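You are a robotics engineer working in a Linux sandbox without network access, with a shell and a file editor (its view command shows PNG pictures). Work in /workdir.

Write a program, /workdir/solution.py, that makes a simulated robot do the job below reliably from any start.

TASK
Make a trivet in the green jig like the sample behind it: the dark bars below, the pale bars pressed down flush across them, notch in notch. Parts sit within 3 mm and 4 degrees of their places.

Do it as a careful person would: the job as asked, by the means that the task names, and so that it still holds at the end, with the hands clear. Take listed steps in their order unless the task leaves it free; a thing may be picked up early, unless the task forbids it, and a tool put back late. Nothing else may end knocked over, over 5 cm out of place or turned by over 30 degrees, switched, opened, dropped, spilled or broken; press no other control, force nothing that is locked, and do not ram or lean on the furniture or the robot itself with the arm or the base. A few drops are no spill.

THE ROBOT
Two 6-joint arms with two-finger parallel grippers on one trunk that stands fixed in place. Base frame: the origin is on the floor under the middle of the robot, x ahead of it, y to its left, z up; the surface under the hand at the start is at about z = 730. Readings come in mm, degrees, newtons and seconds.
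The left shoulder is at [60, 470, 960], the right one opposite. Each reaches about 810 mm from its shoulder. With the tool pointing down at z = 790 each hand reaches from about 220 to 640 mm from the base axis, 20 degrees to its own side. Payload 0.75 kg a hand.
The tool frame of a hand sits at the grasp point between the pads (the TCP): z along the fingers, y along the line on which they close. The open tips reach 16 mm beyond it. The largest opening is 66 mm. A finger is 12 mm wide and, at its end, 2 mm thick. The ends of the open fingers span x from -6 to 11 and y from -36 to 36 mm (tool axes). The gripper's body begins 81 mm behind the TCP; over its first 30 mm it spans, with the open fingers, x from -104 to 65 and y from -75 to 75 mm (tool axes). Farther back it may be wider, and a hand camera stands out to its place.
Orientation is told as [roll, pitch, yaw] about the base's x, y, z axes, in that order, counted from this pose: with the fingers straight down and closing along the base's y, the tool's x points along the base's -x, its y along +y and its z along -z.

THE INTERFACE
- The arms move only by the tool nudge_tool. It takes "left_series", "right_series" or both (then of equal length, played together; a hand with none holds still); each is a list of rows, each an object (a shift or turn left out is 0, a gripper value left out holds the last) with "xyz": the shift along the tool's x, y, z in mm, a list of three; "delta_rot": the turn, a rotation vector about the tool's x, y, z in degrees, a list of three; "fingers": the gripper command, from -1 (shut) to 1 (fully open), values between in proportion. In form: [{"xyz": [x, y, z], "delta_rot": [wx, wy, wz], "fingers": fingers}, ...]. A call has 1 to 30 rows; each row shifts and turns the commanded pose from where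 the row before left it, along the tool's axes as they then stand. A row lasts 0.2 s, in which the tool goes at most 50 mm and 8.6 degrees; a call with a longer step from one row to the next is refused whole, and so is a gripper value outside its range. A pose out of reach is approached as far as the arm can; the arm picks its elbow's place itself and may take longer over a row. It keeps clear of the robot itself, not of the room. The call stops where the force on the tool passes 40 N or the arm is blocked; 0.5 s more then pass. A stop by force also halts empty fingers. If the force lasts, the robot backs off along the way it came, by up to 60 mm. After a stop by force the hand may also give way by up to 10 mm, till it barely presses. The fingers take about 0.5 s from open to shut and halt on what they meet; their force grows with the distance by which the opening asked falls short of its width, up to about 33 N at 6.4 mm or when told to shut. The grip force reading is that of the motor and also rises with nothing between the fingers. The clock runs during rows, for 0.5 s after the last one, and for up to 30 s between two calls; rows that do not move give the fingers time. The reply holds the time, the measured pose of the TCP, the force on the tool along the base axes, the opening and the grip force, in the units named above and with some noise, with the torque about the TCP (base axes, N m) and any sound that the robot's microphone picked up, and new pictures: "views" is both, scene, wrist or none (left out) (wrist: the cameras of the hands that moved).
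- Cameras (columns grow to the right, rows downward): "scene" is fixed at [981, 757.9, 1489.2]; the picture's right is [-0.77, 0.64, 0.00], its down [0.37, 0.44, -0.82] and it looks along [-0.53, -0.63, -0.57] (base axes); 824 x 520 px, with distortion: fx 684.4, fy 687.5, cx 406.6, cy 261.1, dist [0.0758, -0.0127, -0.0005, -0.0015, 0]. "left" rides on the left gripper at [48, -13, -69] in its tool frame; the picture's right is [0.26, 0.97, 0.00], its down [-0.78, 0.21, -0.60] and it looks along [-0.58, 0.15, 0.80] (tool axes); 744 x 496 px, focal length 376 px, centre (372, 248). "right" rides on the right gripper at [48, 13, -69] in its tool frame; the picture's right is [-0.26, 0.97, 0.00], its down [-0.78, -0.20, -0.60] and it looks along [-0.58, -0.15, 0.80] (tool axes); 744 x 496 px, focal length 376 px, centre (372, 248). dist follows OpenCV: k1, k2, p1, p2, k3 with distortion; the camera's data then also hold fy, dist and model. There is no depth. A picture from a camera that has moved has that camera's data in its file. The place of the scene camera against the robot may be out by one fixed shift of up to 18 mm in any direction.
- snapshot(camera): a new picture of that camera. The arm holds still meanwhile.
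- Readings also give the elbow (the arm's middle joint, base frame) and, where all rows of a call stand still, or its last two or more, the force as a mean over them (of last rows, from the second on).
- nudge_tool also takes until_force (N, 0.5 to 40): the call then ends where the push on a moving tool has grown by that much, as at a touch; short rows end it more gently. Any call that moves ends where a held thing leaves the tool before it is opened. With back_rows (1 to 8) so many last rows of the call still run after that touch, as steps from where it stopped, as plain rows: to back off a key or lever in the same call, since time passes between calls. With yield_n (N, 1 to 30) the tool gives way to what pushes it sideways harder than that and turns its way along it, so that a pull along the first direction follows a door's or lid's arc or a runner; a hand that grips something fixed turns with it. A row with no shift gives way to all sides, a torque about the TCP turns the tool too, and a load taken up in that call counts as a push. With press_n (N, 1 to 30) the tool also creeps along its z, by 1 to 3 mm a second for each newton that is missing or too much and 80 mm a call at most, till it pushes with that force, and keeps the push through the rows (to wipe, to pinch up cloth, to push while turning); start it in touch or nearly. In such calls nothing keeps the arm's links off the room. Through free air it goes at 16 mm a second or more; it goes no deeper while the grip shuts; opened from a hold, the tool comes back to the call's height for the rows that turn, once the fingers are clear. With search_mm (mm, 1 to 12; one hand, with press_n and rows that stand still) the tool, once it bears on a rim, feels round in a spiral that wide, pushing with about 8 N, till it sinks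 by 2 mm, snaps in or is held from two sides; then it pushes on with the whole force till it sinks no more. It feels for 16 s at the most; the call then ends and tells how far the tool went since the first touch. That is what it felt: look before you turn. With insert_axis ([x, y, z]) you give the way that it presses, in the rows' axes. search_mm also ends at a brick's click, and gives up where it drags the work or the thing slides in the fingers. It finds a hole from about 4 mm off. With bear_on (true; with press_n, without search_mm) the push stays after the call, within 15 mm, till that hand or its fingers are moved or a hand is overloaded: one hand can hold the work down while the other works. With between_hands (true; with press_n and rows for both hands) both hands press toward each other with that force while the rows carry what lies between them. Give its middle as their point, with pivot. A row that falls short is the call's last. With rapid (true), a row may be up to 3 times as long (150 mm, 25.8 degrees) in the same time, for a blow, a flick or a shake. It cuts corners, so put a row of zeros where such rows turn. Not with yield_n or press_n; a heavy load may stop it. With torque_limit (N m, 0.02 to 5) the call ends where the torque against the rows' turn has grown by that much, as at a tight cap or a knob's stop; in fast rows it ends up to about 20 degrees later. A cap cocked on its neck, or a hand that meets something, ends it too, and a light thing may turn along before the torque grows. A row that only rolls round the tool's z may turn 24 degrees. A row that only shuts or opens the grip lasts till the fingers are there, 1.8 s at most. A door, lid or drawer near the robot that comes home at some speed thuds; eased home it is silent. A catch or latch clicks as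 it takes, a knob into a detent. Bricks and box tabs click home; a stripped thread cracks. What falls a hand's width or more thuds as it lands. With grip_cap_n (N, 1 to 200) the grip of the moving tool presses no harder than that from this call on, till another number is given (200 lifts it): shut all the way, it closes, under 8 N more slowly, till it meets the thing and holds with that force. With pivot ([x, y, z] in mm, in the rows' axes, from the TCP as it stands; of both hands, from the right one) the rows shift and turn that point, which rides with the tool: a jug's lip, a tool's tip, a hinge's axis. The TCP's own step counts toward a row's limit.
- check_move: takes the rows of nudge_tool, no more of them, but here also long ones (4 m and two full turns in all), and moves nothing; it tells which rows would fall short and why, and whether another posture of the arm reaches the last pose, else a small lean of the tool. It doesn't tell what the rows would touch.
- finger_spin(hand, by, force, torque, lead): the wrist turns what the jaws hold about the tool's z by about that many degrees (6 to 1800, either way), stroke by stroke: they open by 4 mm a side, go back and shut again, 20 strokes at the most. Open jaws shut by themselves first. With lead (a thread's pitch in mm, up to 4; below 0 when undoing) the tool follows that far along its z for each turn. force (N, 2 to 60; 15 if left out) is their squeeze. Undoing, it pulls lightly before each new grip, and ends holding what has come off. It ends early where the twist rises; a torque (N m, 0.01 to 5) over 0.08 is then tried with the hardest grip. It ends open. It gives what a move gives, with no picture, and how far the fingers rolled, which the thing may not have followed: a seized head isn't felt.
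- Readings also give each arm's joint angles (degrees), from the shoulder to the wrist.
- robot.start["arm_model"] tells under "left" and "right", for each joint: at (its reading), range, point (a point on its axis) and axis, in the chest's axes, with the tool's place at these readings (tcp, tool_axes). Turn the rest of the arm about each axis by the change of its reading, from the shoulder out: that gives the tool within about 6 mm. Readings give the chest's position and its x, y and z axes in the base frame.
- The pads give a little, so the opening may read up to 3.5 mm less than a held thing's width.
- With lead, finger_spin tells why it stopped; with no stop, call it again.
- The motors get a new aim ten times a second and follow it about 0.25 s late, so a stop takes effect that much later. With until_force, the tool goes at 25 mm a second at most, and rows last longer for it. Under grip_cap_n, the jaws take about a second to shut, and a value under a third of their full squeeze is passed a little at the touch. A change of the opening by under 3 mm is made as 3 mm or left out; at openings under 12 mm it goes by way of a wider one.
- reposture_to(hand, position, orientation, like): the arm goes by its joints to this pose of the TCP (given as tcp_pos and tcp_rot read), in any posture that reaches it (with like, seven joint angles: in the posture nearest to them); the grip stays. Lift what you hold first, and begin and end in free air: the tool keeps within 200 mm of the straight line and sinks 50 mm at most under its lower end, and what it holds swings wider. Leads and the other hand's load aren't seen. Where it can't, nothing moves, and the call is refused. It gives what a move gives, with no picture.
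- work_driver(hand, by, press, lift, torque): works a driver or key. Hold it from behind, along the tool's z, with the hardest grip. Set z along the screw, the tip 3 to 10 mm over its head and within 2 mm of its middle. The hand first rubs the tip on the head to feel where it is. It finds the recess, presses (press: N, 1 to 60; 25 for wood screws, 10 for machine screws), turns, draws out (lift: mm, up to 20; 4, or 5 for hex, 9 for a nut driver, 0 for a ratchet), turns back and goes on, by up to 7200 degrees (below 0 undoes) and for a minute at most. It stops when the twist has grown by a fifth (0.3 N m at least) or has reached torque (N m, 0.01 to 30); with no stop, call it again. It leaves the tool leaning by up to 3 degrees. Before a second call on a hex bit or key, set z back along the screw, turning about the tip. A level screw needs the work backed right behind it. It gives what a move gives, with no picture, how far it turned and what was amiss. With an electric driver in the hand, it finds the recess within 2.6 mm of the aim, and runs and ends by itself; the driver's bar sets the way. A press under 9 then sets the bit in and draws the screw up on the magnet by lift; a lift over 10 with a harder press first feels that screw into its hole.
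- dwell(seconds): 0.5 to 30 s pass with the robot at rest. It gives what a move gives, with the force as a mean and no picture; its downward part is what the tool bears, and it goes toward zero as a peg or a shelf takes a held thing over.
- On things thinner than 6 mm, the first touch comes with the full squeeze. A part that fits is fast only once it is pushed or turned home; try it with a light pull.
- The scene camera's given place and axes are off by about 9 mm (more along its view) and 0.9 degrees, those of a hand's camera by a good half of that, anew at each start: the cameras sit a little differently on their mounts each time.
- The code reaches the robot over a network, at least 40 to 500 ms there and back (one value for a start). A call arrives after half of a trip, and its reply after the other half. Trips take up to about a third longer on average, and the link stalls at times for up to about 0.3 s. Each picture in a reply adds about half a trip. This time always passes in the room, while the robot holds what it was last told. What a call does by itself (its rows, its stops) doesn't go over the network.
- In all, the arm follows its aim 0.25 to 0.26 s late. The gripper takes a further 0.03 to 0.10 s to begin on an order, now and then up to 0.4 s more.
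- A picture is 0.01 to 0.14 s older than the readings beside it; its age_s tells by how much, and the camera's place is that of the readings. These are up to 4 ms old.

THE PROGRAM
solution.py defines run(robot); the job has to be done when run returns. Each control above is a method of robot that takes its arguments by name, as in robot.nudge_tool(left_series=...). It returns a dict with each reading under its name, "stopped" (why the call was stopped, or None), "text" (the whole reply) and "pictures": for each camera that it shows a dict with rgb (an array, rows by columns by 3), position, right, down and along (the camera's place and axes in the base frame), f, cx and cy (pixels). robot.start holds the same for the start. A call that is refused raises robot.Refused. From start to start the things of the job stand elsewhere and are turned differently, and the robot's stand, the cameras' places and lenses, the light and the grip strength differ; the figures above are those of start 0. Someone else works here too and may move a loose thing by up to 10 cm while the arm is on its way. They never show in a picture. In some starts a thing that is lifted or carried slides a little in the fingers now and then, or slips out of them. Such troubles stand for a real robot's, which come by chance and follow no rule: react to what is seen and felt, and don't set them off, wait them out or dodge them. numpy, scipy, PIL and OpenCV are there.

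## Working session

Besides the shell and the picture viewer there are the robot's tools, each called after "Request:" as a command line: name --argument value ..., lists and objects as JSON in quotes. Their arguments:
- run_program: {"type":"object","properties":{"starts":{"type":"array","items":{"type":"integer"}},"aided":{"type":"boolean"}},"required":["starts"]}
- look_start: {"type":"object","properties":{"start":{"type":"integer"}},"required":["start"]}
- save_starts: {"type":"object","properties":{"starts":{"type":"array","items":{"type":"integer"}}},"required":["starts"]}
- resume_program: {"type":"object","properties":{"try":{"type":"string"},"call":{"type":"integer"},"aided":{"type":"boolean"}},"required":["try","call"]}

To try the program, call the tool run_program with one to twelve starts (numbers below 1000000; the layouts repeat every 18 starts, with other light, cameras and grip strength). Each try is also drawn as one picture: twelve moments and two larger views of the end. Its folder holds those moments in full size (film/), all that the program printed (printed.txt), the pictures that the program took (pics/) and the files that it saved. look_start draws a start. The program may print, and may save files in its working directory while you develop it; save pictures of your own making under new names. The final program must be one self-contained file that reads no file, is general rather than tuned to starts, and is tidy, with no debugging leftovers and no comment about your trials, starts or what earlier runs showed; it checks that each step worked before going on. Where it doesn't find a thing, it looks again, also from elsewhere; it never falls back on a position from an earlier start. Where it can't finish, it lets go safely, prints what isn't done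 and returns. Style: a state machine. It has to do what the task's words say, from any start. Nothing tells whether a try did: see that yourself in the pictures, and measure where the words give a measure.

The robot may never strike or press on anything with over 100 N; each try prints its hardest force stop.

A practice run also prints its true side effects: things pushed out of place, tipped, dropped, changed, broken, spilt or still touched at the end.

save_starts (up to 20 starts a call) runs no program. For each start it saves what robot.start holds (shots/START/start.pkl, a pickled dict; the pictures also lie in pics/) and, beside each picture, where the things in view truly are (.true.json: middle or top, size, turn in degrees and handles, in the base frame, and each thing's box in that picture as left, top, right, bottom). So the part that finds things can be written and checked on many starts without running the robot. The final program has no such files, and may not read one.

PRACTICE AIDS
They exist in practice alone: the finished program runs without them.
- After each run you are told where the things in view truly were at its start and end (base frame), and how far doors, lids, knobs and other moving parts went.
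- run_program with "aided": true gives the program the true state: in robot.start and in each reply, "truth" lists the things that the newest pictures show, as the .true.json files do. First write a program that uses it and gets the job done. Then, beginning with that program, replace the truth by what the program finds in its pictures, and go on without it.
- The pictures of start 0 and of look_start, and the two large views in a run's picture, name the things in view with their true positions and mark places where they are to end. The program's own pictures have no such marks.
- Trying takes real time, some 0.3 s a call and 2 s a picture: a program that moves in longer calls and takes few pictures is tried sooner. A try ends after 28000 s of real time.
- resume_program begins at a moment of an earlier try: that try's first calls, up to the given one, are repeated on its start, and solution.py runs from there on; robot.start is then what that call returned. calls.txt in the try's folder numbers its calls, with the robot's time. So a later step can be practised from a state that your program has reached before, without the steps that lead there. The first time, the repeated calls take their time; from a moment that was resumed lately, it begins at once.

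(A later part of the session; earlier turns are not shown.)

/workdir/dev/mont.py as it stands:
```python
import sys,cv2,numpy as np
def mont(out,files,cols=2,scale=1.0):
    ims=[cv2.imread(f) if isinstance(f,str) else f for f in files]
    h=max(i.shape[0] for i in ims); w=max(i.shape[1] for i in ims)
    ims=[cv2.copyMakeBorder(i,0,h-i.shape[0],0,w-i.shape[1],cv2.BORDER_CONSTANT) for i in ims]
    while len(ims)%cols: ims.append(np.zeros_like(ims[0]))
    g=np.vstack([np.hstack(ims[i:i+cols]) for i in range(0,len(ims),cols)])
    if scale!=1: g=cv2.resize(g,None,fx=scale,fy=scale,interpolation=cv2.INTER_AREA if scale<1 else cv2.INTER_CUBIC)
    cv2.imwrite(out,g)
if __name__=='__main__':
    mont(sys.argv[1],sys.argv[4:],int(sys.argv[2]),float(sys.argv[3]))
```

```bash
cd /workdir; cat dev/lib.py; cat dev/sv4.py; cat dev/sv_prep.py; cat dev/sum.py; cat dev/trace.py | head -150
```

```text
import glob,pickle,json,sys,time
sys.path.insert(0,'/workdir/dev')
for _f in sorted(glob.glob('/workdir/src/[a-z]_*.py')): exec(compile(open(_f).read(),_f,'exec'),globals())
exec(open('/workdir/dev/dbg.py').read(),globals())
from mont import mont
np.set_printoptions(suppress=True,linewidth=200,precision=2)
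JIGS=[(420,-90),(470,-90),(520,60),(470,-40),(420,-140),(470,-140),(470,-40),(470,-40),(420,10),(470,-90),(420,10),(520,-40),(520,-40),(420,10),(470,-40),(470,-40),(520,-40),(520,10)]
class Fake:
    def __init__(s,start): s.start=start
def load_start(s): return pickle.load(open(f'/workdir/shots/{s}/start.pkl','rb'))
def truth_bars(s):
    t=json.load(open(f'/workdir/shots/{s}/pics/000_scene.true.json'))['things']
    return [th for th in t if 'bar' in th['name']]
ORDER=[2,1,3,0,4,7,6,8,5,9]
def put_truth(w,s,sig=2):
    for i,th in zip(ORDER,truth_bars(s)):
        T=flat_pose(*th['centre'],th['yaw']*DEG)
        w.put(w.bars[i],T,np.array([sig,sig,0,0,0,sig*DEG]))
def load_log(run):
    d='/workdir/runs/'+run if '_' in str(run) else glob.glob(f'/workdir/runs/{int(run):03d}_*')[0]; LOG,DR=pickle.load(open(d+'/log.pkl','rb'))
    for n,k,r in LOG:
        for p in r.get('pictures',{}).values():
            if p['rgb'].ndim<3: p['rgb']=cv2.imdecode(p['rgb'],1)
    return LOG,DR
class Replay:
    class Refused(Exception): pass
    def __init__(s,LOG): s.LOG=LOG; s.i=0; s.start=LOG[0][2]
    def __getattr__(s,n):
        def f(**k):
            s.i+=1; assert s.LOG[s.i][0]==n,(s.i,n,s.LOG[s.i][0]); return s.LOG[s.i][2]
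        return f

class Halt(Exception): pass
def replay(run,upto):
    """Runs the solution saved with that run up to (not including) call `upto`; returns its job and namespace."""
    LOG,_=load_log(run); src=open(f'/workdir/runs/{run}/solution.py').read().split('def draw(w,view')[0]
    import types; m=types.ModuleType('old'); sys.modules['old']=m; exec(src,m.__dict__)
    class R(Replay):
        def __getattr__(s,n):
            f=Replay.__getattr__(s,n)
            def g(**k):
                if s.i+1>=upto: raise Halt
                return f(**k)
            return g
    j=m.Job(R(LOG))
    try: j.run()
    except Halt: pass
    return j,m,LOG
def upgrade(o,seen=None):
    """Makes the objects of a replayed job use the present classes."""
    seen=set() if seen is None else seen
    if id(o) in seen: return
    seen.add(id(o))
    if type(o).__module__=='old' and hasattr(o,'__dict__') and not isinstance(o,tuple):
        if type(o).__name__ in globals(): o.__class__=globals()[type(o).__name__]
        for v in list(o.__dict__.values()): upgrade(v,seen)
    elif isinstance(o,dict):
        for v in o.values(): upgrade(v,seen)
    elif isinstance(o,(list,tuple)):
        for v in o: upgrade(v,seen)
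from sv import *
def one(run):
    st=int(run.split('start')[1]); LOG=load(run); w=World(Fake(LOG[0][2]))
    truth=list(zip(ORDER,truth_bars(st)))
    pics=[r for n,k,r in LOG[1:] if r.get('pictures')]
    v=w.view('scene',pics[0]) if 'scene' in pics[0]['pictures'] else None
    if v is None or not find_jig(w,v): return run,0,['nojig'],[]
    find_sample(w,v); ev=[]
    def wrong(b):
        off=w.jig.pose[:2,3]-JIGS[st%18]
        return min([np.linalg.norm(b.pose[:2,3]-off-th['centre'][:2]) for i,th in truth if w.bars[i].name==b.name]+[999])>12
    for side in SIDES[::-1]:
        arm=w.arms[side]; mine=[r for r in pics[1:9] if side in r['pictures']][:4]
        for n,r in enumerate(mine):
            w.read(r); v=w.view(side,r); new(w,v,arm,n); find_sample(w,v)
            for b in w.bars:
                if b.known:
                    e=wood_at_ends(w,v,b)
                    if (e[1]>0.5).any() or wrong(b): ev.append((side,n,nm(b),'WRONG' if wrong(b) else 'ok',(e.ravel()*100).round().tolist()))
            find_bars(w,v); w.absorb([v])
            if os.environ.get('DRAW'): cv2.imwrite(f'/workdir/pics/sv_{side}{n}.jpg',draw(w,v))
    return run,sum(b.known for b in w.bars),[nm(b) for b in w.bars if b.known and wrong(b)],ev,len(truth),[nm(b) for b in w.bars if not b.known]
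if __name__=='__main__':
    runs=sys.argv[1:] or sorted(f[:-4] for f in os.listdir('/tmp/sv'))
    with mp.Pool(2) as p: R=p.map(one,runs,1)
    for r in R:
        if r[1]<10 or r[2] or r[3]: print(r[0],r[1],'wrong',r[2],'truth',r[4:]); [print('      ',*e) for e in r[3]]
    print('found %.2f'%np.mean([r[1] for r in R]))
# caches the survey replies of each run
from lib import *
import os
os.makedirs('/tmp/sv',exist_ok=True)
for d in sorted(glob.glob('/workdir/runs/01[0-9]_*')+glob.glob('/workdir/runs/02[0-9]_*')):
    run=d.split('/')[-1]
    if os.path.exists(f'/tmp/sv/{run}.pkl') or not os.path.exists(d+'/log.pkl'): continue
    LOG,_=pickle.load(open(d+'/log.pkl','rb')); out=[]; n=0
    for i,e in enumerate(LOG):
        out.append(e); n+= i>0 and bool(e[2].get('pictures'))
        if n>=16: break
    pickle.dump(out,open(f'/tmp/sv/{run}.pkl','wb'))
import sys,glob,re
for d in sorted(glob.glob(f'/workdir/runs/{sys.argv[1]}_*'),key=lambda d:int(d.split('start')[1])):
    try: L=open(d+'/trace.txt').read().split('\n')
    except Exception: print(d,'no trace'); continue
    ev=[]; cur=''
    for l in L:
        if l.startswith('#'):
            m=re.match(r'#(\d+) t=\d+ (\w)\w+ (\w)\w+ (\d+)',l); cur=f'#{m[1]}{m[2].upper()}{m[3]}{m[4]}'
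        elif 'Setback' in l: ev.append(cur+':'+re.sub(r'stopped in row \d+ \(\w+ hand\): ','',l[11:]).replace('the ','')[:44])
        elif 'examined' in l: ev.append('ex'+l.split()[1][0])
        elif 'TEST' in l: ev.append(cur+':'+l[5:9])
        elif 'hand_over #' in l: ev.append('HO')
        elif 'ends do not' in l: ev.append('ends')
        elif 'lay_down #' in l: ev.append('lay')
        elif 'n=47' in l: ev.append(cur+':pivot'+l.split()[4])
        elif 'force 24' in l: ev.append(cur+':p24 h'+l.split()[-1])
        elif 'verify v' in l and not l.endswith('FINISH'): ev.append('REPRESS'+l[l.rindex('['):])
    print(d.split('start')[1],sum(l.startswith('#') for l in L),'|',' '.join(ev))

# ---- dev tracing
import pickle,time,traceback
np.set_printoptions(suppress=True,linewidth=200,precision=1)
LOG=[]; DRIVES=[]; NP=[0]; KEEP=[True]; J=[None]; LINES=[]
_print=print
def note(*a): LINES.append(' '.join(str(x) for x in a))
class Rec:
    def __init__(s,r): s.r=r; s.start=r.start; s.Refused=r.Refused; LOG.append(('start',{},r.start))
    def __getattr__(s,n):
        def f(**k):
            rep=getattr(s.r,n)(**k); LOG.append((n,k,rep))
            if rep.get('stopped') or 'sound' in rep.get('text','') or 'heard' in rep.get('text',''): note('   !call',len(LOG)-1,rep.get('stopped'),[l for l in rep['text'].split('\n') if 'sound' in l or 'heard' in l])
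            return rep
        return f
def _wrap(cls,name,after):
    f=getattr(cls,name)
    def g(self,*a,**k):
        pre=after(self,None,a,k,True)
        try: r=f(self,*a,**k)
        except Stopped as e:
            note('   stopped in',name,e); raise
        after(self,(pre,r),a,k,False); return r
    setattr(cls,name,g)
def _drive(self,r,a,k,pre):
    if pre: return self.joints
    DRIVES.append((self.side,r[0],a[0],a[1] if len(a)>1 else False,self.aim,self.joints,self.droop.copy(),k.get('learn',True)))
_wrap(Arm,'drive',_drive)
def _force(arm): return np.array([r for _,_,r in LOG if arm.side+'_contact_force' in r][-1][arm.side+'_contact_force'])
ST=[None]
def _fine(tag):
    def f(self,r,a,k,pre):
        j=J[0]
        if pre or j.plan is None or j.bar is None: return
        if j.bar.arm is self and j.plan.lane is not None:
            g=j.place_goal(); e=carry(self.tool,carry(j.bar.value,j.bar.ends))-carry(g,carry(j.bar.value,j.bar.ends)); e=e@seat(j.world,j.bar.material,j.plan.lane)[:3,:3]
            note('    ',tag,'#%d'%(len(LOG)-1),'along %.1f across %.1f/%.1f h %.1f/%.1f'%(e[:,0].mean(),e[0,1],e[1,1],e[0,2],e[1,2]),*(['F',_force(self),a[2]] if tag=='push' else []))
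        elif j.bar.arm is self: note('    ',tag,'#%d'%(len(LOG)-1),'z ends',carry(j.bar.pose,j.bar.ends)[:,2],_force(self))
        elif ST[0] in('approach','grasp'): note('    ',tag,'#%d'%(len(LOG)-1),j.miss(j.pick_goal(),FINGERTIP)@face_frame(j.bar.pose)[:3,:3])
        elif ST[0]=='hand_over': note('    ',tag,'#%d'%(len(LOG)-1),'tip on bar',carry(inverse(j.bar.pose)@self.tool,FINGERTIP),_force(self))
        else: note('    ',tag,'#%d'%(len(LOG)-1),carry(self.tool,FINGERTIP),_force(self))
    return f
for _n in ('hover','creep','push'): _wrap(Arm,_n,_fine(_n))
def shot(w,v,tag):
    NP[0]+=1; cv2.imwrite(f'v{NP[0]:03d}_{tag}.jpg',draw(w,v)); return NP[0]
def _refit(self,r,a,k,pre):
    v,b=a[0][-1],a[1]
    if pre: return b.value.copy(),self.arms[v.camera].tool if v.camera in self.arms else None
    d=twist_between(r[0][0],b.value)
    note('   fit v%d'%shot(self,v,ST[0]),ST[0],'n=%d'%len(a[2]),'%.2f'%r[1],'' if r[1] else '(%.2f)'%self.agreement(a[0],b),'bar',d[:3],d[3:]/DEG,*(['tool',twist_between(r[0][1],self.arms[v.camera].tool)[:3],'op',self.arms[v.camera].opening] if r[0][1] is not None else []))
_wrap(World,'refit',_refit)
def _press_on(self,r,a,k,pre):
    if not pre: note('   press_on',self.arm.side,'lean %.0f'%np.degrees(np.arccos(-self.arm.tool[2,2])),nm(self.bar),'force',a[1],'h %.1f'%r[1])
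_wrap(Job,'press_on',_press_on)
def _rpy(T): return Rotation.from_matrix(T[:3,:3]).as_euler('xyz',degrees=True).round()
def _examine(self,r,a,k,pre):
    if pre: note('   examine',nm(a[0]),'at',a[1][:3,3],_rpy(a[1]))
    else: note('   examined',r[1],a[0].pose[:3,3],_rpy(a[0].pose))
_wrap(Job,'examine',_examine)
_fb=find_bars
def find_bars(w,v):
    k=[b for b in w.bars if not b.known]; _fb(w,v)
    note('   find v%d'%shot(w,v,'find'),v.camera,[(nm(b),b.pose[:3,3].round().tolist()) for b in k if b.known])
_ef=ends_fit
def ends_fit(w,v,b):
    r=_ef(w,v,b)
    if not r: note('   ends do not fit',(wood_at_ends(w,v,b).ravel()*100).round())
    return r
_mt=meeting
def meeting(w,b,f,t):
    r=_mt(w,b,f,t)
    if r: note('   meeting cost %.1f'%r.cost,'giver',r.tool[:3,3],'taker tip',carry(r.face@r.grip,FINGERTIP),'giver tip',carry(inverse(b.value),FINGERTIP))
    return r
def _state(name):
    def f(self,r,a,k,pre):
        if pre: ST[0]=name; return
        w=self.world; T=self.plan
        if name=='survey': note('jig',w.jig.pose[:3,3],'t',LOG[-1][2].get('clock'))
        if name=='choose' and T and r[1] is State.APPROACH:
            tilt=np.degrees(np.arctan2(-T.grip[0,2],-T.grip[2,2])); off=carry(T.grip,FINGERTIP)[0]; ro=lambda X: None if X is None else round(np.degrees(np.arcsin(X[2,1])))
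            note('#%d t=%.0f'%(len(LOG)-1,LOG[-1][2].get('clock',0)),T.arm.side,T.bar.name,T.bar.pose[:3,3],'->',T.lane if T.spot is None else T.spot[:2,3],f'cost {T.cost:.1f} tilt {tilt:.0f} off {off:.0f} roll {ro(T.pick)} lean {ro(T.place)}')
        elif name=='inspect':
            b=self.bar; note('   inspect',np.round(misfit(w,b,b.lane),1) if b.lane is not None else ('table',b.known),_rpy(b.pose),'->',r[1].name)
        elif name=='verify':
            note('   verify v%d'%shot(w,self.arm.view,'verify'),[(nm(b),np.round(misfit(w,b,b.lane),1).tolist()) for b in w.bars if b.lane is not None],[nm(b) for b in self.faults],'->',r[1].name)
            for a_ in w.arms.values(): note('   calib',a_.offsets.value/DEG,a_.sag.value/DEG,a_.droop/DEG,w.stand.value)
        elif name in ('recover','search','press','finish','hand_over','lay_down','straighten'): note('  ',name,'#%d'%(len(LOG)-1),'->',r[1].name)
    return f
for _s in State:
    if hasattr(Job,_s.name.lower()): _wrap(Job,_s.name.lower(),_state(_s.name.lower()))
def print(*a):
    note(*a)
    if 'Setback' not in str(a[0]): _print(' '.join(map(str,a))[-900:] if 'Traceback' in str(a[0]) or 'File' in str(a[0]) else str(a[0])[:110])
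def run(robot):
    t=time.time()
    try:
        J[0]=Job(Rec(robot)); J[0].run()
    except Exception: print(traceback.format_exc()[-900:])
    finally:
        _print('setbacks',sum('Setback' in l for l in LINES),'calls',len(LOG),'clock',[r.get('clock') for _,_,r in LOG if 'clock' in r][-1],'real %.0f'%(time.time()-t),'cpu %.0f'%time.process_time())
        open('trace.txt','w').write('\n'.join(LINES)+'\n')
        for n,k,r in LOG:
            for p in r.get('pictures',{}).values(): p['rgb']=cv2.imencode('.png',p['rgb'])[1]
        pickle.dump((LOG,DRIVES),open('log.pkl','wb'))
```

```bash
cd /workdir; grep -E "^#|Setback|examined|press_on|inspect [\[(]|straighten|TEST|!call|verify v|search #" runs/019_start140/trace.txt | cut -c1-220 | head -220
```

```text
   examined True [ 368.2 -267.2  739.3] [-1. -0. 76.]
   search #16 -> CHOOSE
#16 t=75 left dark 124 mm bar [366.1 187.5 739. ] -> 4 cost 0.1 tilt -0 off -20 roll 0 lean 0
   inspect [ 0.7 -1.2] [ 0.  0. -0.] -> PRESS
   press_on left lean 1 d124 force 17 h -0.3
   press_on left lean 17 d124 force 17 h -0.6
#48 t=123 left dark 190 mm bar [540.7 116.5 739. ] -> 3 cost 0.8 tilt -14 off -17 roll 0 lean 0
TEST DROP share 0.83 roll 0
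Setback in CARRY: test drop
   examined True [486.5  -0.1 751. ] [-1.  0. 16.]
   search #64 -> CHOOSE
#64 t=157 right dark 190 mm bar [486.5  -0.1 751. ] -> 1 cost 0.8 tilt -14 off -17 roll 0 lean 0
   inspect [ 0.5 -0.8] [-0.  0. -0.] -> PRESS
   press_on right lean 0 d190 force 17 h 0.1
   press_on right lean 9 d190 force 17 h -0.1
#95 t=203 left dark 190 mm bar [489.9 210.4 739. ] -> 3 cost 0.8 tilt -14 off -17 roll 0 lean 0
   inspect [0.2 0.4] [-0.  0.  0.] -> PRESS
   press_on left lean 10 d190 force 17 h -0.4
   press_on left lean 25 d190 force 17 h -0.9
#125 t=248 left dark 218 mm bar [512.6 172.9 739. ] -> 2 cost 3.2 tilt 24 off 52 roll 0 lean 0
   inspect [0.1 0.1] [-0.  0. -0.] -> PRESS
   press_on left lean 9 d218 force 17 h -0.2
   press_on left lean 30 d218 force 17 h -0.7
#161 t=301 right dark 124 mm bar [308.6 197.7 739. ] -> 0 cost 3.6 tilt -24 off -52 roll 0 lean 0
   inspect [ 0.3 -0.4] [0. 0. 0.] -> PRESS
   press_on right lean 0 d124 force 17 h -0.2
   press_on right lean 1 d124 force 17 h 0.1
#194 t=354 right pale 190 mm bar [ 509.9 -331.6  739. ] -> 1 cost 0.0 tilt -0 off -20 roll 0 lean 0
   inspect [ 0.6 -0.6] [ 0. -0. 90.] -> PRESS
   press_on right lean 0 p190 force 17 h -0.3
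   press_on right lean 18 p190 force 17 h -0.1
#230 t=402 right pale 218 mm bar [ 544.4 -242.2  739. ] -> 2 cost 0.1 tilt -0 off -20 roll 0 lean 0
TEST DROP share 0.48 roll 20
Setback in CARRY: test drop
   search #270 -> CHOOSE
#270 t=542 right pale 124 mm bar [ 368.3 -267.4  739. ] -> 0 cost 0.1 tilt -0 off -20 roll 0 lean 0
   inspect [ 0.4 -0.3] [ 0. -0. 90.] -> PRESS
   press_on right lean 0 p124 force 17 h 0.3
   press_on right lean 0 p124 force 17 h 0.0
#306 t=595 right pale 190 mm bar [ 529.2 -202.7  739. ] -> 3 cost 0.8 tilt -14 off -17 roll 0 lean 0
Setback in INSERT: the bar has moved in the fingers
Setback in INSERT: the bar has moved in the fingers
   inspect ('table', False) [   0.    0. -180.] -> VERIFY
   verify v115 [('d124', [0.2, 0.1]), ('d190', [0.3, 0.7]), ('d218', [0.3, 0.5]), ('d190', [0.3, 0.8]), ('d124', [0.1, 1.9]), ('p124', [0.7, 0.5])] ['d124', 'p190'] -> CHOOSE
   examined False [ 534.4 -249.9  738.5] [-0. -0.  3.]
   examined False [ 534.4 -249.9  738.5] [-0.  0.  3.]
   examined False [ 534.4 -250.   738.5] [-0. -0.  3.]
   examined True [ 560.2 -245.2  756.3] [-1. -0. 10.]
   examined True [ 534.5 -250.   738.5] [-1.  0.  3.]
   examined True [448.5 -49.5 769.3] [ 0. -0. 76.]
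   search #374 -> CHOOSE
#374 t=932 right pale 190 mm bar [448.5 -49.5 769.3] -> 1 cost 0.1 tilt -0 off -20 roll 0 lean 0
Setback in INSERT: the bar rests on the rim
Setback in INSERT: the bar rests on the rim
Setback in PUSH_IN: the bar did not go down
   inspect [0.4 6.7] [ 1. -0. 90.] -> PRESS
   press_on right lean 0 p190 force 17 h 6.0
   press_on right lean 18 p190 force 17 h 5.8
   press_on right lean 18 p190 force 24 h 6.1
   press_on right lean 9 p190 force 24 h 6.6
   press_on right lean 1 p190 force 24 h 6.8
   press_on right lean 1 p190 force 24 h 6.3
   press_on right lean 0 p190 force 24 h 6.6
   press_on right lean 1 p190 force 17 h 6.5
   press_on right lean 18 p190 force 17 h 6.6
   examined True [432.  -41.3 758.4] [-0. -0. 90.]
   search #498 -> CHOOSE
#498 t=1106 right pale 218 mm bar [ 560.2 -245.2  756.3] -> 2 cost 0.1 tilt -0 off -20 roll 0 lean 0
Setback in PUSH_IN: the bar did not go down
   inspect ('table', False) [0. 0. 0.] -> CHOOSE
   examined True [ 482.4 -189.9  738.8] [-1.  0.  1.]
   search #541 -> CHOOSE
#541 t=1176 right pale 190 mm bar [431.9 -41.3 758.4] -> 1 cost 0.1 tilt -0 off -20 roll 0 lean 0
   examined True [429.8 -41.4 766.8] [ 4. -1. 90.]
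   search #547 -> CHOOSE
#547 t=1203 right pale 190 mm bar [429.8 -41.4 766.8] -> 1 cost 0.4 tilt -0 off 18 roll 0 lean 0
   inspect [1.1 8.2] [ 1.  0. 90.] -> PRESS
   !call 588 stopped in row 6 (right hand): the force on the tool passed its limit at 40 N (the readings are from after the stop); the commanded pose is now the measured one []
   press_on right lean 1 p190 force 17 h 14.1
   examined True [431.9 -40.4 765.1] [-7.  0. 91.]
   search #594 -> CHOOSE
#594 t=1275 right pale 190 mm bar [431.9 -40.4 765.1] -> 1 cost 0.4 tilt -0 off 18 roll 0 lean 0
   !call 601 stopped in row 5 (right hand): the held thing left the tool; the commanded pose is now the measured one []
Setback in GRASP: stopped in row 5 (right hand): the held thing left the tool; the commanded pose is now the measured one
   examined True [431.7 -41.2 762.3] [-3.  3. 90.]
   search #605 -> PRESS
   press_on right lean 0 p190 force 17 h 0.5
   press_on right lean 18 p190 force 17 h 5.9
   press_on right lean 0 p190 force 24 h 0.4
   press_on right lean 0 p190 force 24 h 2.1
   press_on right lean 1 p190 force 24 h 3.6
   press_on right lean 10 p190 force 24 h 4.8
   press_on right lean 18 p190 force 24 h 6.3
   press_on right lean 0 p190 force 17 h 0.6
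   press_on right lean 17 p190 force 17 h 6.2
   examined True [432.1 -41.5 755.3] [-1. -3. 90.]
   search #657 -> PRESS
   press_on right lean 1 p190 force 17 h 0.4
   press_on right lean 18 p190 force 17 h 6.2
   press_on right lean 0 p190 force 24 h 0.3
   press_on right lean 0 p190 force 24 h 2.0
   press_on right lean 0 p190 force 24 h 3.3
   press_on right lean 9 p190 force 24 h 5.0
   press_on right lean 18 p190 force 24 h 6.1
   press_on right lean 1 p190 force 17 h 0.5
   press_on right lean 17 p190 force 17 h 6.2
   examined True [432.  -41.4 755.3] [-0. -3. 90.]
   search #709 -> PRESS
   press_on right lean 0 p190 force 17 h 0.4
   press_on right lean 17 p190 force 17 h 6.3
   press_on right lean 0 p190 force 24 h 0.2
   press_on right lean 0 p190 force 24 h 2.1
   press_on right lean 1 p190 force 24 h 3.3
   press_on right lean 10 p190 force 24 h 5.1
   press_on right lean 17 p190 force 24 h 6.5
   press_on right lean 0 p190 force 17 h 0.7
   press_on right lean 17 p190 force 17 h 6.1
   examined True [432.2 -41.5 755.3] [-0. -3. 90.]
   search #758 -> PRESS
   press_on right lean 0 p190 force 17 h 0.4
   press_on right lean 17 p190 force 17 h 6.4
   press_on right lean 0 p190 force 24 h 0.4
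   press_on right lean 0 p190 force 24 h 2.1
   press_on right lean 1 p190 force 24 h 3.4
   press_on right lean 9 p190 force 24 h 5.1
   press_on right lean 17 p190 force 24 h 6.2
   press_on right lean 0 p190 force 17 h 0.3
   press_on right lean 18 p190 force 17 h 6.1
   examined True [432.2 -41.5 755.4] [-0. -3. 90.]
   search #809 -> PRESS
   press_on right lean 0 p190 force 17 h 0.3
   press_on right lean 18 p190 force 17 h 6.1
   press_on right lean 0 p190 force 24 h 0.5
   press_on right lean 1 p190 force 24 h 2.3
   press_on right lean 1 p190 force 24 h 3.7
   press_on right lean 9 p190 force 24 h 4.8
   press_on right lean 17 p190 force 24 h 6.3
   press_on right lean 0 p190 force 17 h 0.5
   press_on right lean 18 p190 force 17 h 6.5
   examined True [432.2 -41.5 755.4] [-0. -3. 90.]
   search #859 -> PRESS
   press_on right lean 0 p190 force 17 h 0.5
   press_on right lean 18 p190 force 17 h 6.3
   press_on right lean 0 p190 force 24 h 0.7
   press_on right lean 0 p190 force 24 h 2.3
   press_on right lean 0 p190 force 24 h 3.5
   press_on right lean 9 p190 force 24 h 4.7
   press_on right lean 17 p190 force 24 h 6.2
   press_on right lean 0 p190 force 17 h 0.5
   press_on right lean 18 p190 force 17 h 6.0
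   examined True [432.3 -41.5 755.2] [-1. -3. 90.]
   search #910 -> PRESS
   press_on right lean 0 p190 force 17 h 0.3
   press_on right lean 17 p190 force 17 h 5.9
   press_on right lean 0 p190 force 24 h 0.3
   press_on right lean 0 p190 force 24 h 1.7
   press_on right lean 1 p190 force 24 h 3.4
   press_on right lean 10 p190 force 24 h 5.0
   press_on right lean 17 p190 force 24 h 6.0
   press_on right lean 1 p190 force 17 h 0.4
   press_on right lean 17 p190 force 17 h 6.3
   examined True [432.1 -41.5 755.4] [-1. -3. 90.]
   search #961 -> PRESS
   press_on right lean 0 p190 force 17 h 0.5
   press_on right lean 18 p190 force 17 h 6.0
   press_on right lean 0 p190 force 24 h 0.4
   press_on right lean 0 p190 force 24 h 2.0
   press_on right lean 0 p190 force 24 h 3.7
   press_on right lean 10 p190 force 24 h 5.1
   press_on right lean 18 p190 force 24 h 6.1
   press_on right lean 0 p190 force 17 h 0.6
   press_on right lean 18 p190 force 17 h 6.1
   examined True [432.1 -41.5 755.3] [-0. -3. 90.]
   search #1012 -> PRESS
   press_on right lean 0 p190 force 17 h 0.5
   press_on right lean 18 p190 force 17 h 6.3
   press_on right lean 0 p190 force 24 h 0.4
   press_on right lean 1 p190 force 24 h 2.0
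   press_on right lean 1 p190 force 24 h 3.5
   press_on right lean 9 p190 force 24 h 5.0
   press_on right lean 18 p190 force 24 h 6.1
   press_on right lean 0 p190 force 17 h 0.5
   press_on right lean 17 p190 force 17 h 6.1
   examined True [432.1 -41.5 755.3] [-0. -3. 90.]
   search #1062 -> PRESS
   press_on right lean 0 p190 force 17 h 0.3
   press_on right lean 18 p190 force 17 h 6.0
   press_on right lean 1 p190 force 24 h 0.3
   press_on right lean 0 p190 force 24 h 1.9
   press_on right lean 0 p190 force 24 h 3.3
   press_on right lean 9 p190 force 24 h 5.1
   press_on right lean 18 p190 force 24 h 6.1
   press_on right lean 1 p190 force 17 h 0.8
   press_on right lean 17 p190 force 17 h 6.3
   examined True [431.9 -41.5 755.4] [-0. -3. 90.]
   search #1113 -> PRESS
   press_on right lean 0 p190 force 17 h 0.4
   press_on right lean 17 p190 force 17 h 6.3
   press_on right lean 0 p190 force 24 h 0.1
   press_on right lean 1 p190 force 24 h 1.8
   press_on right lean 0 p190 force 24 h 3.3
   press_on right lean 10 p190 force 24 h 5.0
   press_on right lean 18 p190 force 24 h 6.4
   press_on right lean 0 p190 force 17 h 0.5
   press_on right lean 17 p190 force 17 h 6.4
   examined True [431.9 -41.5 755.3] [-0. -3. 90.]
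   search #1169 -> PRESS
   press_on right lean 0 p190 force 17 h 0.6
   press_on right lean 18 p190 force 17 h 6.1
   press_on right lean 0 p190 force 24 h 0.3
   press_on right lean 0 p190 force 24 h 2.0
   press_on right lean 1 p190 force 24 h 3.6
   press_on right lean 10 p190 force 24 h 5.1
   press_on right lean 18 p190 force 24 h 6.2
   press_on right lean 0 p190 force 17 h 0.4
   press_on right lean 18 p190 force 17 h 6.0
   examined True [432.4 -41.4 755.4] [-0. -3. 90.]
   search #1219 -> PRESS
   press_on right lean 0 p190 force 17 h 0.7
   press_on right lean 18 p190 force 17 h 6.3
```

```bash
cd /workdir; awk '/^#194/,/^#374/' runs/019_start140/trace.txt | cut -c1-200 | grep -v "creep\|hover" | head -120; cat dev/drop.py dev/mix.py; cat dev/sv.py
```

```text
#194 t=354 right pale 190 mm bar [ 509.9 -331.6  739. ] -> 1 cost 0.0 tilt -0 off -20 roll 0 lean 0
   fit v53 approach n=2 0.98  bar [-0.4  0.1  0. ] [ 0.   0.  -0.1] tool [ 0.7 -0.8 -0.2] op 49.8
   fit v54 approach n=2 0.98  bar [ 0.3 -0.   0. ] [0. 0. 0.] tool [ 0.3 -0.6  0.1] op 49.8
   fit v55 carry n=3 0.95  bar [-0.2  0.1 -0.3] [ 0.2 -0.2 -0.6] tool [ 0.4 -0.5 -0.1] op 12.8
   fit v56 insert n=3 0.93  bar [-0.  -0.  -0.2] [-0.1  0.1  0.1] tool [-0.6  0.6 -0.4] op 12.8
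   fit v57 insert n=3 0.90  bar [-0.  -0.  -0.1] [-0.  0.  0.] tool [-0.5  0.1 -0.3] op 12.8
   fit v58 insert n=3 0.90  bar [ 0. -0. -0.] [-0.  0.  0.] tool [ 0.2  0.1 -0. ] op 12.8
     push #214 along -0.9 across 0.2/0.7 h -0.2/-0.2 F [5.3 5.  6.9] 5
     push #215 along -0.9 across 0.2/0.3 h -0.2/-0.1 F [-1.8 -2.1  0.1] 0
   fit v59 inspect n=6 0.97  bar [-0.1 -0.  -0.8] [ 0.1  0.1 -0.3] tool [-0.2  0.2  0. ] op 65.8
   inspect [ 0.6 -0.6] [ 0. -0. 90.] -> PRESS
     push #222 [ 429.6 -119.8  759.7] [-7.4 -8.8 21.5]
   press_on right lean 0 p190 force 17 h -0.3
     push #228 [431.2  37.2 761.2] [ 4.9  4.5 18.4]
   press_on right lean 18 p190 force 17 h -0.1
   press #230 -> CHOOSE
#230 t=402 right pale 218 mm bar [ 544.4 -242.2  739. ] -> 2 cost 0.1 tilt -0 off -20 roll 0 lean 0
   fit v60 approach n=2 0.98  bar [-0.3 -0.3  0. ] [-0.   0.  -0.1] tool [ 0.  -0.7  0.1] op 49.8
   fit v61 approach n=2 0.98  bar [0.3 0.  0. ] [ 0.  0. -0.] tool [ 0.5 -0.1 -0.2] op 49.8
   fit v62 grasp n=3 0.94  bar [-0.1 -0.1 -0.2] [-0.  -0.2  0.1] tool [-0.1 -0.4 -0.1] op 12.8
TEST DROP share 0.48 roll 20
Setback in CARRY: test drop
   recover #241 -> CHOOSE
   find v63 right []
   find v64 right []
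   find v65 right []
   find v66 right []
   find v67 scene []
   find v68 right []
   find v69 right []
   find v70 right []
   find v71 right []
   find v72 right []
   find v73 right []
   find v74 right []
   find v75 right []
   find v76 right []
   find v77 right []
   find v78 right []
   find v79 left []
   find v80 left []
   find v81 left []
   find v82 left []
   find v83 left []
   find v84 left []
   find v85 left []
   find v86 left []
   find v87 left []
   find v88 left []
   find v89 left []
   search #270 -> CHOOSE
#270 t=542 right pale 124 mm bar [ 368.3 -267.4  739. ] -> 0 cost 0.1 tilt -0 off -20 roll 0 lean 0
   fit v90 approach n=2 0.98  bar [-0.  -0.3  0. ] [-0.  0. -0.] tool [ 0.4 -0.9 -0.6] op 50.0
   fit v91 approach n=2 0.96  bar [-0. -0.  0.] [-0.  0. -0.] tool [ 0.1 -0.1  0. ] op 50.0
   fit v92 carry n=3 0.96  bar [-0.1 -0.2 -0.2] [-0.2  0.1  0.4] tool [ 0.1 -0.3 -0.5] op 12.8
   fit v93 insert n=2 0.90  bar [ 0.1  0.  -0. ] [0.  0.1 0. ] tool [-0.9  0.5 -0. ] op 12.8
   fit v94 insert n=2 0.88  bar [ 0.  0. -0.] [0. 0. 0.] tool [-0.   0.2  0. ] op 12.8
   fit v95 insert n=2 0.89  bar [-0.  0. -0.] [0. 0. 0.] tool [-0.2  0.1 -0.3] op 12.8
     push #286 along 1.3 across -1.2/-1.0 h 8.3/8.0 F [ 0.6  2.2 13.5] 5
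     push #291 along -1.1 across 0.5/0.6 h 3.9/3.0 F [4.1 6.2 6.1] 5
     push #292 along -1.5 across 0.3/0.2 h 0.8/-0.2 F [ 0.3  2.6 11.5] 10
     push #293 along -1.5 across 0.3/0.2 h 1.3/-0.0 F [-3.1 -2.4 -1.8] 0
   fit v96 inspect n=6 0.94  bar [-0.4 -0.4 -0.3] [0.  0.2 0. ] tool [-0.2  0.1  0.1] op 65.8
   inspect [ 0.4 -0.3] [ 0. -0. 90.] -> PRESS
     push #300 [392.2 -80.3 760.3] [ 6.1  5.8 22.2]
   press_on right lean 0 p124 force 17 h 0.3
     push #304 [393.1  -5.5 760. ] [-2.8 -4.1 22.6]
   press_on right lean 0 p124 force 17 h 0.0
   press #306 -> CHOOSE
#306 t=595 right pale 190 mm bar [ 529.2 -202.7  739. ] -> 3 cost 0.8 tilt -14 off -17 roll 0 lean 0
   fit v97 approach n=2 0.62  bar [-1.  -0.3  0. ] [-0.  -0.  -0.1] tool [ 0.2  0.  -0.1] op 49.6
   fit v98 approach n=2 0.65  bar [0.1 0.  0. ] [-0. -0.  0.] tool [-0.1  0.1 -0.3] op 49.6
   fit v99 carry n=3 0.00 (0.15) bar [0. 0. 0.] [0. 0. 0.] tool [0. 0. 0.] op 13.2
   fit v100 carry n=38 0.70  bar [12.3 -0.4  8.5] [ 2.5 45.1  1.8] tool [ 0.  0. -0.] op 13.2
   fit v101 insert n=3 0.48  bar [-0.  -0.   0.5] [-0.   0.2  0.1] tool [-1.3 -0.1 -0.4] op 13.2
   fit v102 insert n=38 0.00 (0.48) bar [0. 0. 0.] [0. 0. 0.] tool [0. 0. 0.] op 13.2
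   fit v103 insert n=3 0.55  bar [-0. -0.  0.] [-0.  0.  0.] tool [ 0.2 -0.2  0.2] op 13.2
   fit v104 insert n=38 0.00 (0.55) bar [0. 0. 0.] [0. 0. 0.] tool [0. 0. 0.] op 13.2
   fit v105 insert n=3 0.00 (0.43) bar [0. 0. 0.] [0. 0. 0.] tool [0. 0. 0.] op 13.2
   fit v106 insert n=38 0.00 (0.43) bar [0. 0. 0.] [0. 0. 0.] tool [0. 0. 0.] op 13.2
   stopped in insert the bar has moved in the fingers
Setback in INSERT: the bar has moved in the fingers
   recover #320 -> CARRY
   fit v107 carry n=3 0.54  bar [-0.2  0.  -0.1] [-0.  -0.2 -0. ] tool [ 0.2  0.  -0.2] op 13.2
   fit v108 carry n=38 0.00 (0.54) bar [0. 0. 0.] [0. 0. 0.] tool [0. 0. 0.] op 13.2
   fit v109 insert n=3 0.00 (0.28) bar [0. 0. 0.] [0. 0. 0.] tool [0. 0. 0.] op 13.2
   fit v110 insert n=38 0.00 (0.28) bar [0. 0. 0.] [0. 0. 0.] tool [0. 0. 0.] op 13.2
   stopped in insert the bar has moved in the fingers
Setback in INSERT: the bar has moved in the fingers
   recover #322 -> CARRY
   fit v111 carry n=3 0.00 (0.28) bar [0. 0. 0.] [0. 0. 0.] tool [0. 0. 0.] op 13.2
   fit v112 carry n=38 0.00 (0.28) bar [0. 0. 0.] [0. 0. 0.] tool [0. 0. 0.] op 13.2
   fit v113 lay_down n=3 0.43  bar [-0.7 -0.  -1.5] [-0.2 -1.3 -0.1] tool [ 0. -0.  0.] op 13.2
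   fit v114 lay_down n=38 0.00 (0.43) bar [0. 0. 0.] [0. 0. 0.] tool [0. 0. 0.] op 13.2
     push #328 z ends [742.7 739.2] [ 2.2 -1.3  4.6]
   lay_down #328 -> RELEASE
     push #329 z ends [742.6 739.5] [-2.9 -1.9  0.3]
   inspect ('table', False) [   0.    0. -180.] -> VERIFY
   verify v115 [('d124', [0.2, 0.1]), ('d190', [0.3, 0.7]), ('d218', [0.3, 0.5]), ('d190', [0.3, 0.8]), ('d124', [0.1, 1.9]), ('p124', [0.7, 0.5])] ['d124', 'p190'] -> CHOOSE
   calib [-1.7 -0.7  0.4  4.3  0.2 -1.7] [ 0.   0.3 -0.1 -0.2 -0.1  0. ] [ 0.2  0.9 -0.2 -0.3  0.4  0.1] [-1.2]
   calib [-0.4 -0.7  0.5  0.7 -0.1 -1.6] [ 0.   0.3 -0.5  0.3 -0.2  0. ] [-0.2  0.1  0.5  0.  -1.  -0.7] [-1.2]
   find v116 right []
   examine p190 at [ 538.9 -253.6  739. ] [0. 0. 2.]
   fit v117 search n=18 0.55  bar [-4.3  3.6 -0.3] [-0.2  0.2  0.3] tool [0. 0. 0.] op 66.0
   fit v118 search n=12 0.55  bar [-0.   0.   0.1] [0.2 0.  0. ] tool [0. 0. 0.] op 66.0
   ends do not fit [87. 76.  0. 71.]
   fit v119 search n=18 0.54  bar [-4.3  3.6 -0.3] [-0.2  0.2  0.3] tool [0. 0. 0.] op 66.0
   fit v120 search n=12 0.54  bar [-0.  0. -0.] [-0.1 -0.   0. ] tool [0. 0. 0.] op 66.0
   ends do not fit [87. 77.  0. 70.]
   fit v121 search n=18 0.55  bar [-4.6  3.7 -0.5] [-0.4 -0.   0.3] tool [0. 0. 0.] op 66.0
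   fit v122 search n=12 0.54  bar [-0. -0. -0.] [-0.2 -0.   0. ] tool [0. 0. 0.] op 66.0
   ends do not fit [93. 89.  0. 85.]
   examined False [ 534.4 -249.9  738.5] [-0. -0.  3.]
   examine p190 at [ 538.9 -253.6  739. ] [0. 0. 2.]
   fit v123 search n=18 0.54  bar [-4.3  3.6 -0.1] [-0.1  0.2  0.3] tool [0. 0. 0.] op 66.0
   fit v124 search n=12 0.53  bar [ 0.   0.  -0.1] [0.3 0.1 0. ] tool [0. 0. 0.] op 66.0
   ends do not fit [86. 91.  0. 81.]
   fit v125 search n=18 0.54  bar [-4.2  3.6 -0.3] [-0.1  0.2  0.3] tool [0. 0. 0.] op 66.0
   fit v126 search n=12 0.54  bar [-0.  0.  0.] [0.2 0.1 0. ] tool [0. 0. 0.] op 66.0
   ends do not fit [86. 91.  0. 81.]
# ---- dev: deliberate drops, to practise the recovery
_carry=Job.carry; DROPPED=set(); RNG=[None]
def _carry_drop(self):
    if RNG[0] is None: RNG[0]=np.random.default_rng(int(LOG[0][2]['left_tcp_pos'][0]*10)+int(LOG[0][2]['right_tcp_pos'][0]*1000))
    rng=RNG[0]; arm=self.arm
    if self.bar not in DROPPED and self.plan.lane is not None:
        DROPPED.add(self.bar)
        if rng.random()<0.45 and self.fit_to_insert():
            share=rng.choice([0,rng.random(),rng.random(),1]); roll=rng.choice([0,0,0,20,-20,45,-45])
            q=arm.joints+share*(arm.reading_for(raised(self.place_goal(),LIFT))-arm.joints); T=arm.tool_at(q)
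            bp=T@self.bar.value; T2=raised(bp@rolled(roll*DEG)@inverse(self.bar.value),20*(abs(roll)>30))
            if arm.chain.slack(arm.joints_for(T2))<2*DEG: T2=T; roll=0
            note('TEST DROP share %.2f roll %d'%(share,roll))
            arm.move(T2); arm.grip(60); arm.grip(0)
            raise Stopped('test drop')
    return _carry(self)
Job.carry=_carry_drop
# ---- dev: one kind of sabotage a start
KINDS=["# ---- dev: pale bars deliberately pushed in askew, to practise the righting\n_insert=Job.insert; SPOILT=set(); RNG2=[None]\ndef _insert_badly(self):\n    if RNG2[0] is None: RNG2[0]=np.random.default_rng(int(LOG[0][2]['left_tcp_pos'][1]*10)+int(LOG[0][2]['right_tcp_pos'][0]*1000)+50000)\n    rng=RNG2[0]; arm,bar=self.arm,self.bar\n    if bar not in SPOILT and bar.material==PALE:\n        SPOILT.add(bar)\n        if rng.random()<0.6 and self.fit_to_insert():\n            S=seat(self.world,bar.material,self.plan.lane); mid=bar.value[:3,3]; old=self.plan; flip=flat_pose(0,0,0,np.pi*(old.place[0,0]<0))\n            size=rng.choice([18,22,26])\n            for sg in rng.permutation([-1,1]):\n                self.plan=old._replace(place=pose(place=(0,0,4.5))@rolled(sg*size*DEG)@pose(place=(0,0,-4.5))@flip)\n                if strain(arm,self.place_goal(),boxes(self.world))<3: break\n            else:\n                self.plan=old; return _insert(self)\n            note('TEST ROLL',sg*size)\n            arm.hover(self.place_goal(),mid,45,look=True); self.watch_load()\n            arm.hover(self.place_goal(),mid,33,look=True); self.watch_load(); goal=self.place_goal()\n            self.descend(goal,mid,[27,22,14],1.0)\n            arm.creep(mid,carry(raised(goal,7),mid),learn=False)\n            arm.push(arm.reading_for(raised(goal,3)),mid,8)\n            return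 State.RELEASE\n    return _insert(self)\nJob.insert=_insert_badly\n", "# ---- dev: deliberately bad placements, to practise the checks\n_insert=Job.insert; SPOILT=set(); RNG2=[None]\ndef _insert_badly(self):\n    if RNG2[0] is None: RNG2[0]=np.random.default_rng(int(LOG[0][2]['left_tcp_pos'][1]*10)+int(LOG[0][2]['right_tcp_pos'][0]*1000)+50000)\n    rng=RNG2[0]; arm,bar=self.arm,self.bar\n    if bar not in SPOILT:\n        SPOILT.add(bar)\n        if rng.random()<0.35 and self.fit_to_insert():\n            S=seat(self.world,bar.material,self.plan.lane); mid=bar.value[:3,3]; rim=self.rim(bar); sg=rng.choice([-1,1])\n            kind=rng.integers(2)\n            d=([4.5,0,0,0,0,0] if kind else [0,2,0,0,0,1.3*DEG]) if bar.material==DARK else ([0,3,0,0,0,0] if kind else [0,1.8,0,0,0,1.5*DEG])\n            d=np.array(d)*sg; T=S@pose(turn(d[3:]),d[:3])@inverse(S); goal=T@self.place_goal()\n            note('TEST MISPLACE',d)\n            arm.hover(goal,mid,rim+15,look=True); self.watch_load(); goal=T@self.place_goal()\n            self.descend(goal,mid,[rim+9,rim+3.5],1.0)\n            arm.creep(mid,carry(raised(goal,rim-4),mid),learn=False)\n            if bar.material==PALE: arm.creep(mid,carry(raised(goal,7),mid),learn=False)\n            return State.RELEASE\n    return _insert(self)\nJob.insert=_insert_badly\n", "# ---- dev: deliberate drops, to practise the recovery\n_carry=Job.carry; DROPPED=set(); RNG=[None]\ndef _carry_drop(self):\n    if RNG[0] is None: RNG[0]=np.random.default_rng(int(LOG[0][2]['left_tcp_pos'][0]*10)+int(LOG[0][2]['right_tcp_pos'][0]*1000))\n    rng=RNG[0]; arm=self.arm\n    if self.bar not in DROPPED and self.plan.lane is not None:\n        DROPPED.add(self.bar)\n        if rng.random()<0.3 and self.fit_to_insert():\n            share=rng.choice([0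,rng.random(),rng.random(),1]); roll=rng.choice([0,0,0,20,-20,45,-45])\n            q=arm.joints+share*(arm.reading_for(raised(self.place_goal(),LIFT))-arm.joints); T=arm.tool_at(q)\n            bp=T@self.bar.value; T2=raised(bp@rolled(roll*DEG)@inverse(self.bar.value),20*(abs(roll)>30))\n            if arm.chain.slack(arm.joints_for(T2))<2*DEG: T2=T; roll=0\n            note('TEST DROP share %.2f roll %d'%(share,roll))\n            arm.move(T2); arm.grip(60); arm.grip(0)\n            raise Stopped('test drop')\n    return _carry(self)\nJob.carry=_carry_drop\n"]
_run=run
def run(robot):
    k=int(robot.start["left_tcp_pos"][0]/2+robot.start["right_tcp_pos"][1]/2)%3
    _print("sabotage",("roll","mis","drop")[k]); exec(KINDS[k],globals()); _run(robot)
from lib import *
import multiprocessing as mp, os
def load(run):
    LOG=pickle.load(open(f'/tmp/sv/{run}.pkl','rb'))
    for n,k,r in LOG:
        for p in r.get('pictures',{}).values():
            if p['rgb'].ndim<3: p['rgb']=cv2.imdecode(p['rgb'],1)
    return LOG
def old(w,v,arm,n):
    if n==0:
        w.absorb([v],[arm],None,50); w.absorb([v],[w.jig],[GREEN],100)
    w.absorb([v],None,None,40); return True
def jigfirst(w,v,arm,n):
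    if n==0: w.absorb([v],[arm],None,50)
    w.absorb([v],[w.jig],[GREEN],100)
    w.absorb([v],None,None,40); return True
def new(w,v,arm,n):
    if n==0: w.absorb([v],[arm],None,50)
    w.register(v); return True
def one(a):
    run,seed,method,order=a
    LOG=load(run); w=World(Fake(LOG[0][2])); rng=np.random.default_rng(seed*1000+int(run.split('start')[1]))
    if seed:
        for arm in w.arms.values(): arm.offsets.value=rng.normal(size=6)*np.array([1,1,1,3,3,3])*DEG*0.7
    pics=[r for n,k,r in LOG[1:] if r.get('pictures')]
    v=w.view('scene',pics[0]) if 'scene' in pics[0]['pictures'] else None
    if v is None or not find_jig(w,v): return run,seed,'nojig'
    find_sample(w,v); out=[]
    for side in SIDES[::-1]:
        arm=w.arms[side]; mine=[r for r in pics[1:9] if side in r['pictures']][:4]
        for n,i in enumerate(order):
            if i>=len(mine): continue
            w.read(mine[i]); v=w.view(side,mine[i])
            if globals()[method](w,v,arm,n):
                ag=w.agreement([v],w.jig,*w.bars)
                find_sample(w,v); find_bars(w,v); w.absorb([v])
            else: ag=-1
            out.append(ag)
            if os.environ.get('DRAW'): cv2.imwrite(f'/workdir/pics/sv_{side}{n}.jpg',draw(w,v))
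    err=w.jig.pose[:2,3]-JIGS[int(run.split('start')[1])%18]
    return run,seed,np.array(out),err,sum(b.known for b in w.bars)
if __name__=='__main__':
    method,order,seeds=sys.argv[1],[int(c) for c in sys.argv[2]],eval(sys.argv[3])
    runs=sys.argv[4:] or sorted(f[:-4] for f in os.listdir('/tmp/sv'))
    with mp.Pool(2) as p: R=p.map(one,[(r,s,method,order) for s in seeds for r in runs],1)
    for r in R:
        if len(r)==3 or r[2].min()<0.7 or len(runs)<4: print(*r)
    G=[r for r in R if len(r)>3]
    print(method,order,'n',len(G),'bad',sum(r[2].min()<0.6 for r in G),'rms jig err %.1f'%np.sqrt(np.mean([r[3]@r[3] for r in G])),'found %.2f'%np.mean([r[4] for r in G]),'mean ag %.3f'%np.mean([r[2].mean() for r in G]))
```

```bash
cd /workdir; d=runs/019_start140; dev/py dev/mont.py pics/m140.png 3 0.62 $d/v063* $d/v064* $d/v097* $d/v098* $d/v099* $d/v100* $d/v101* $d/v105* $d/v113* $d/v115* $d/v116* $d/v067*
```

```text
(no output)
```

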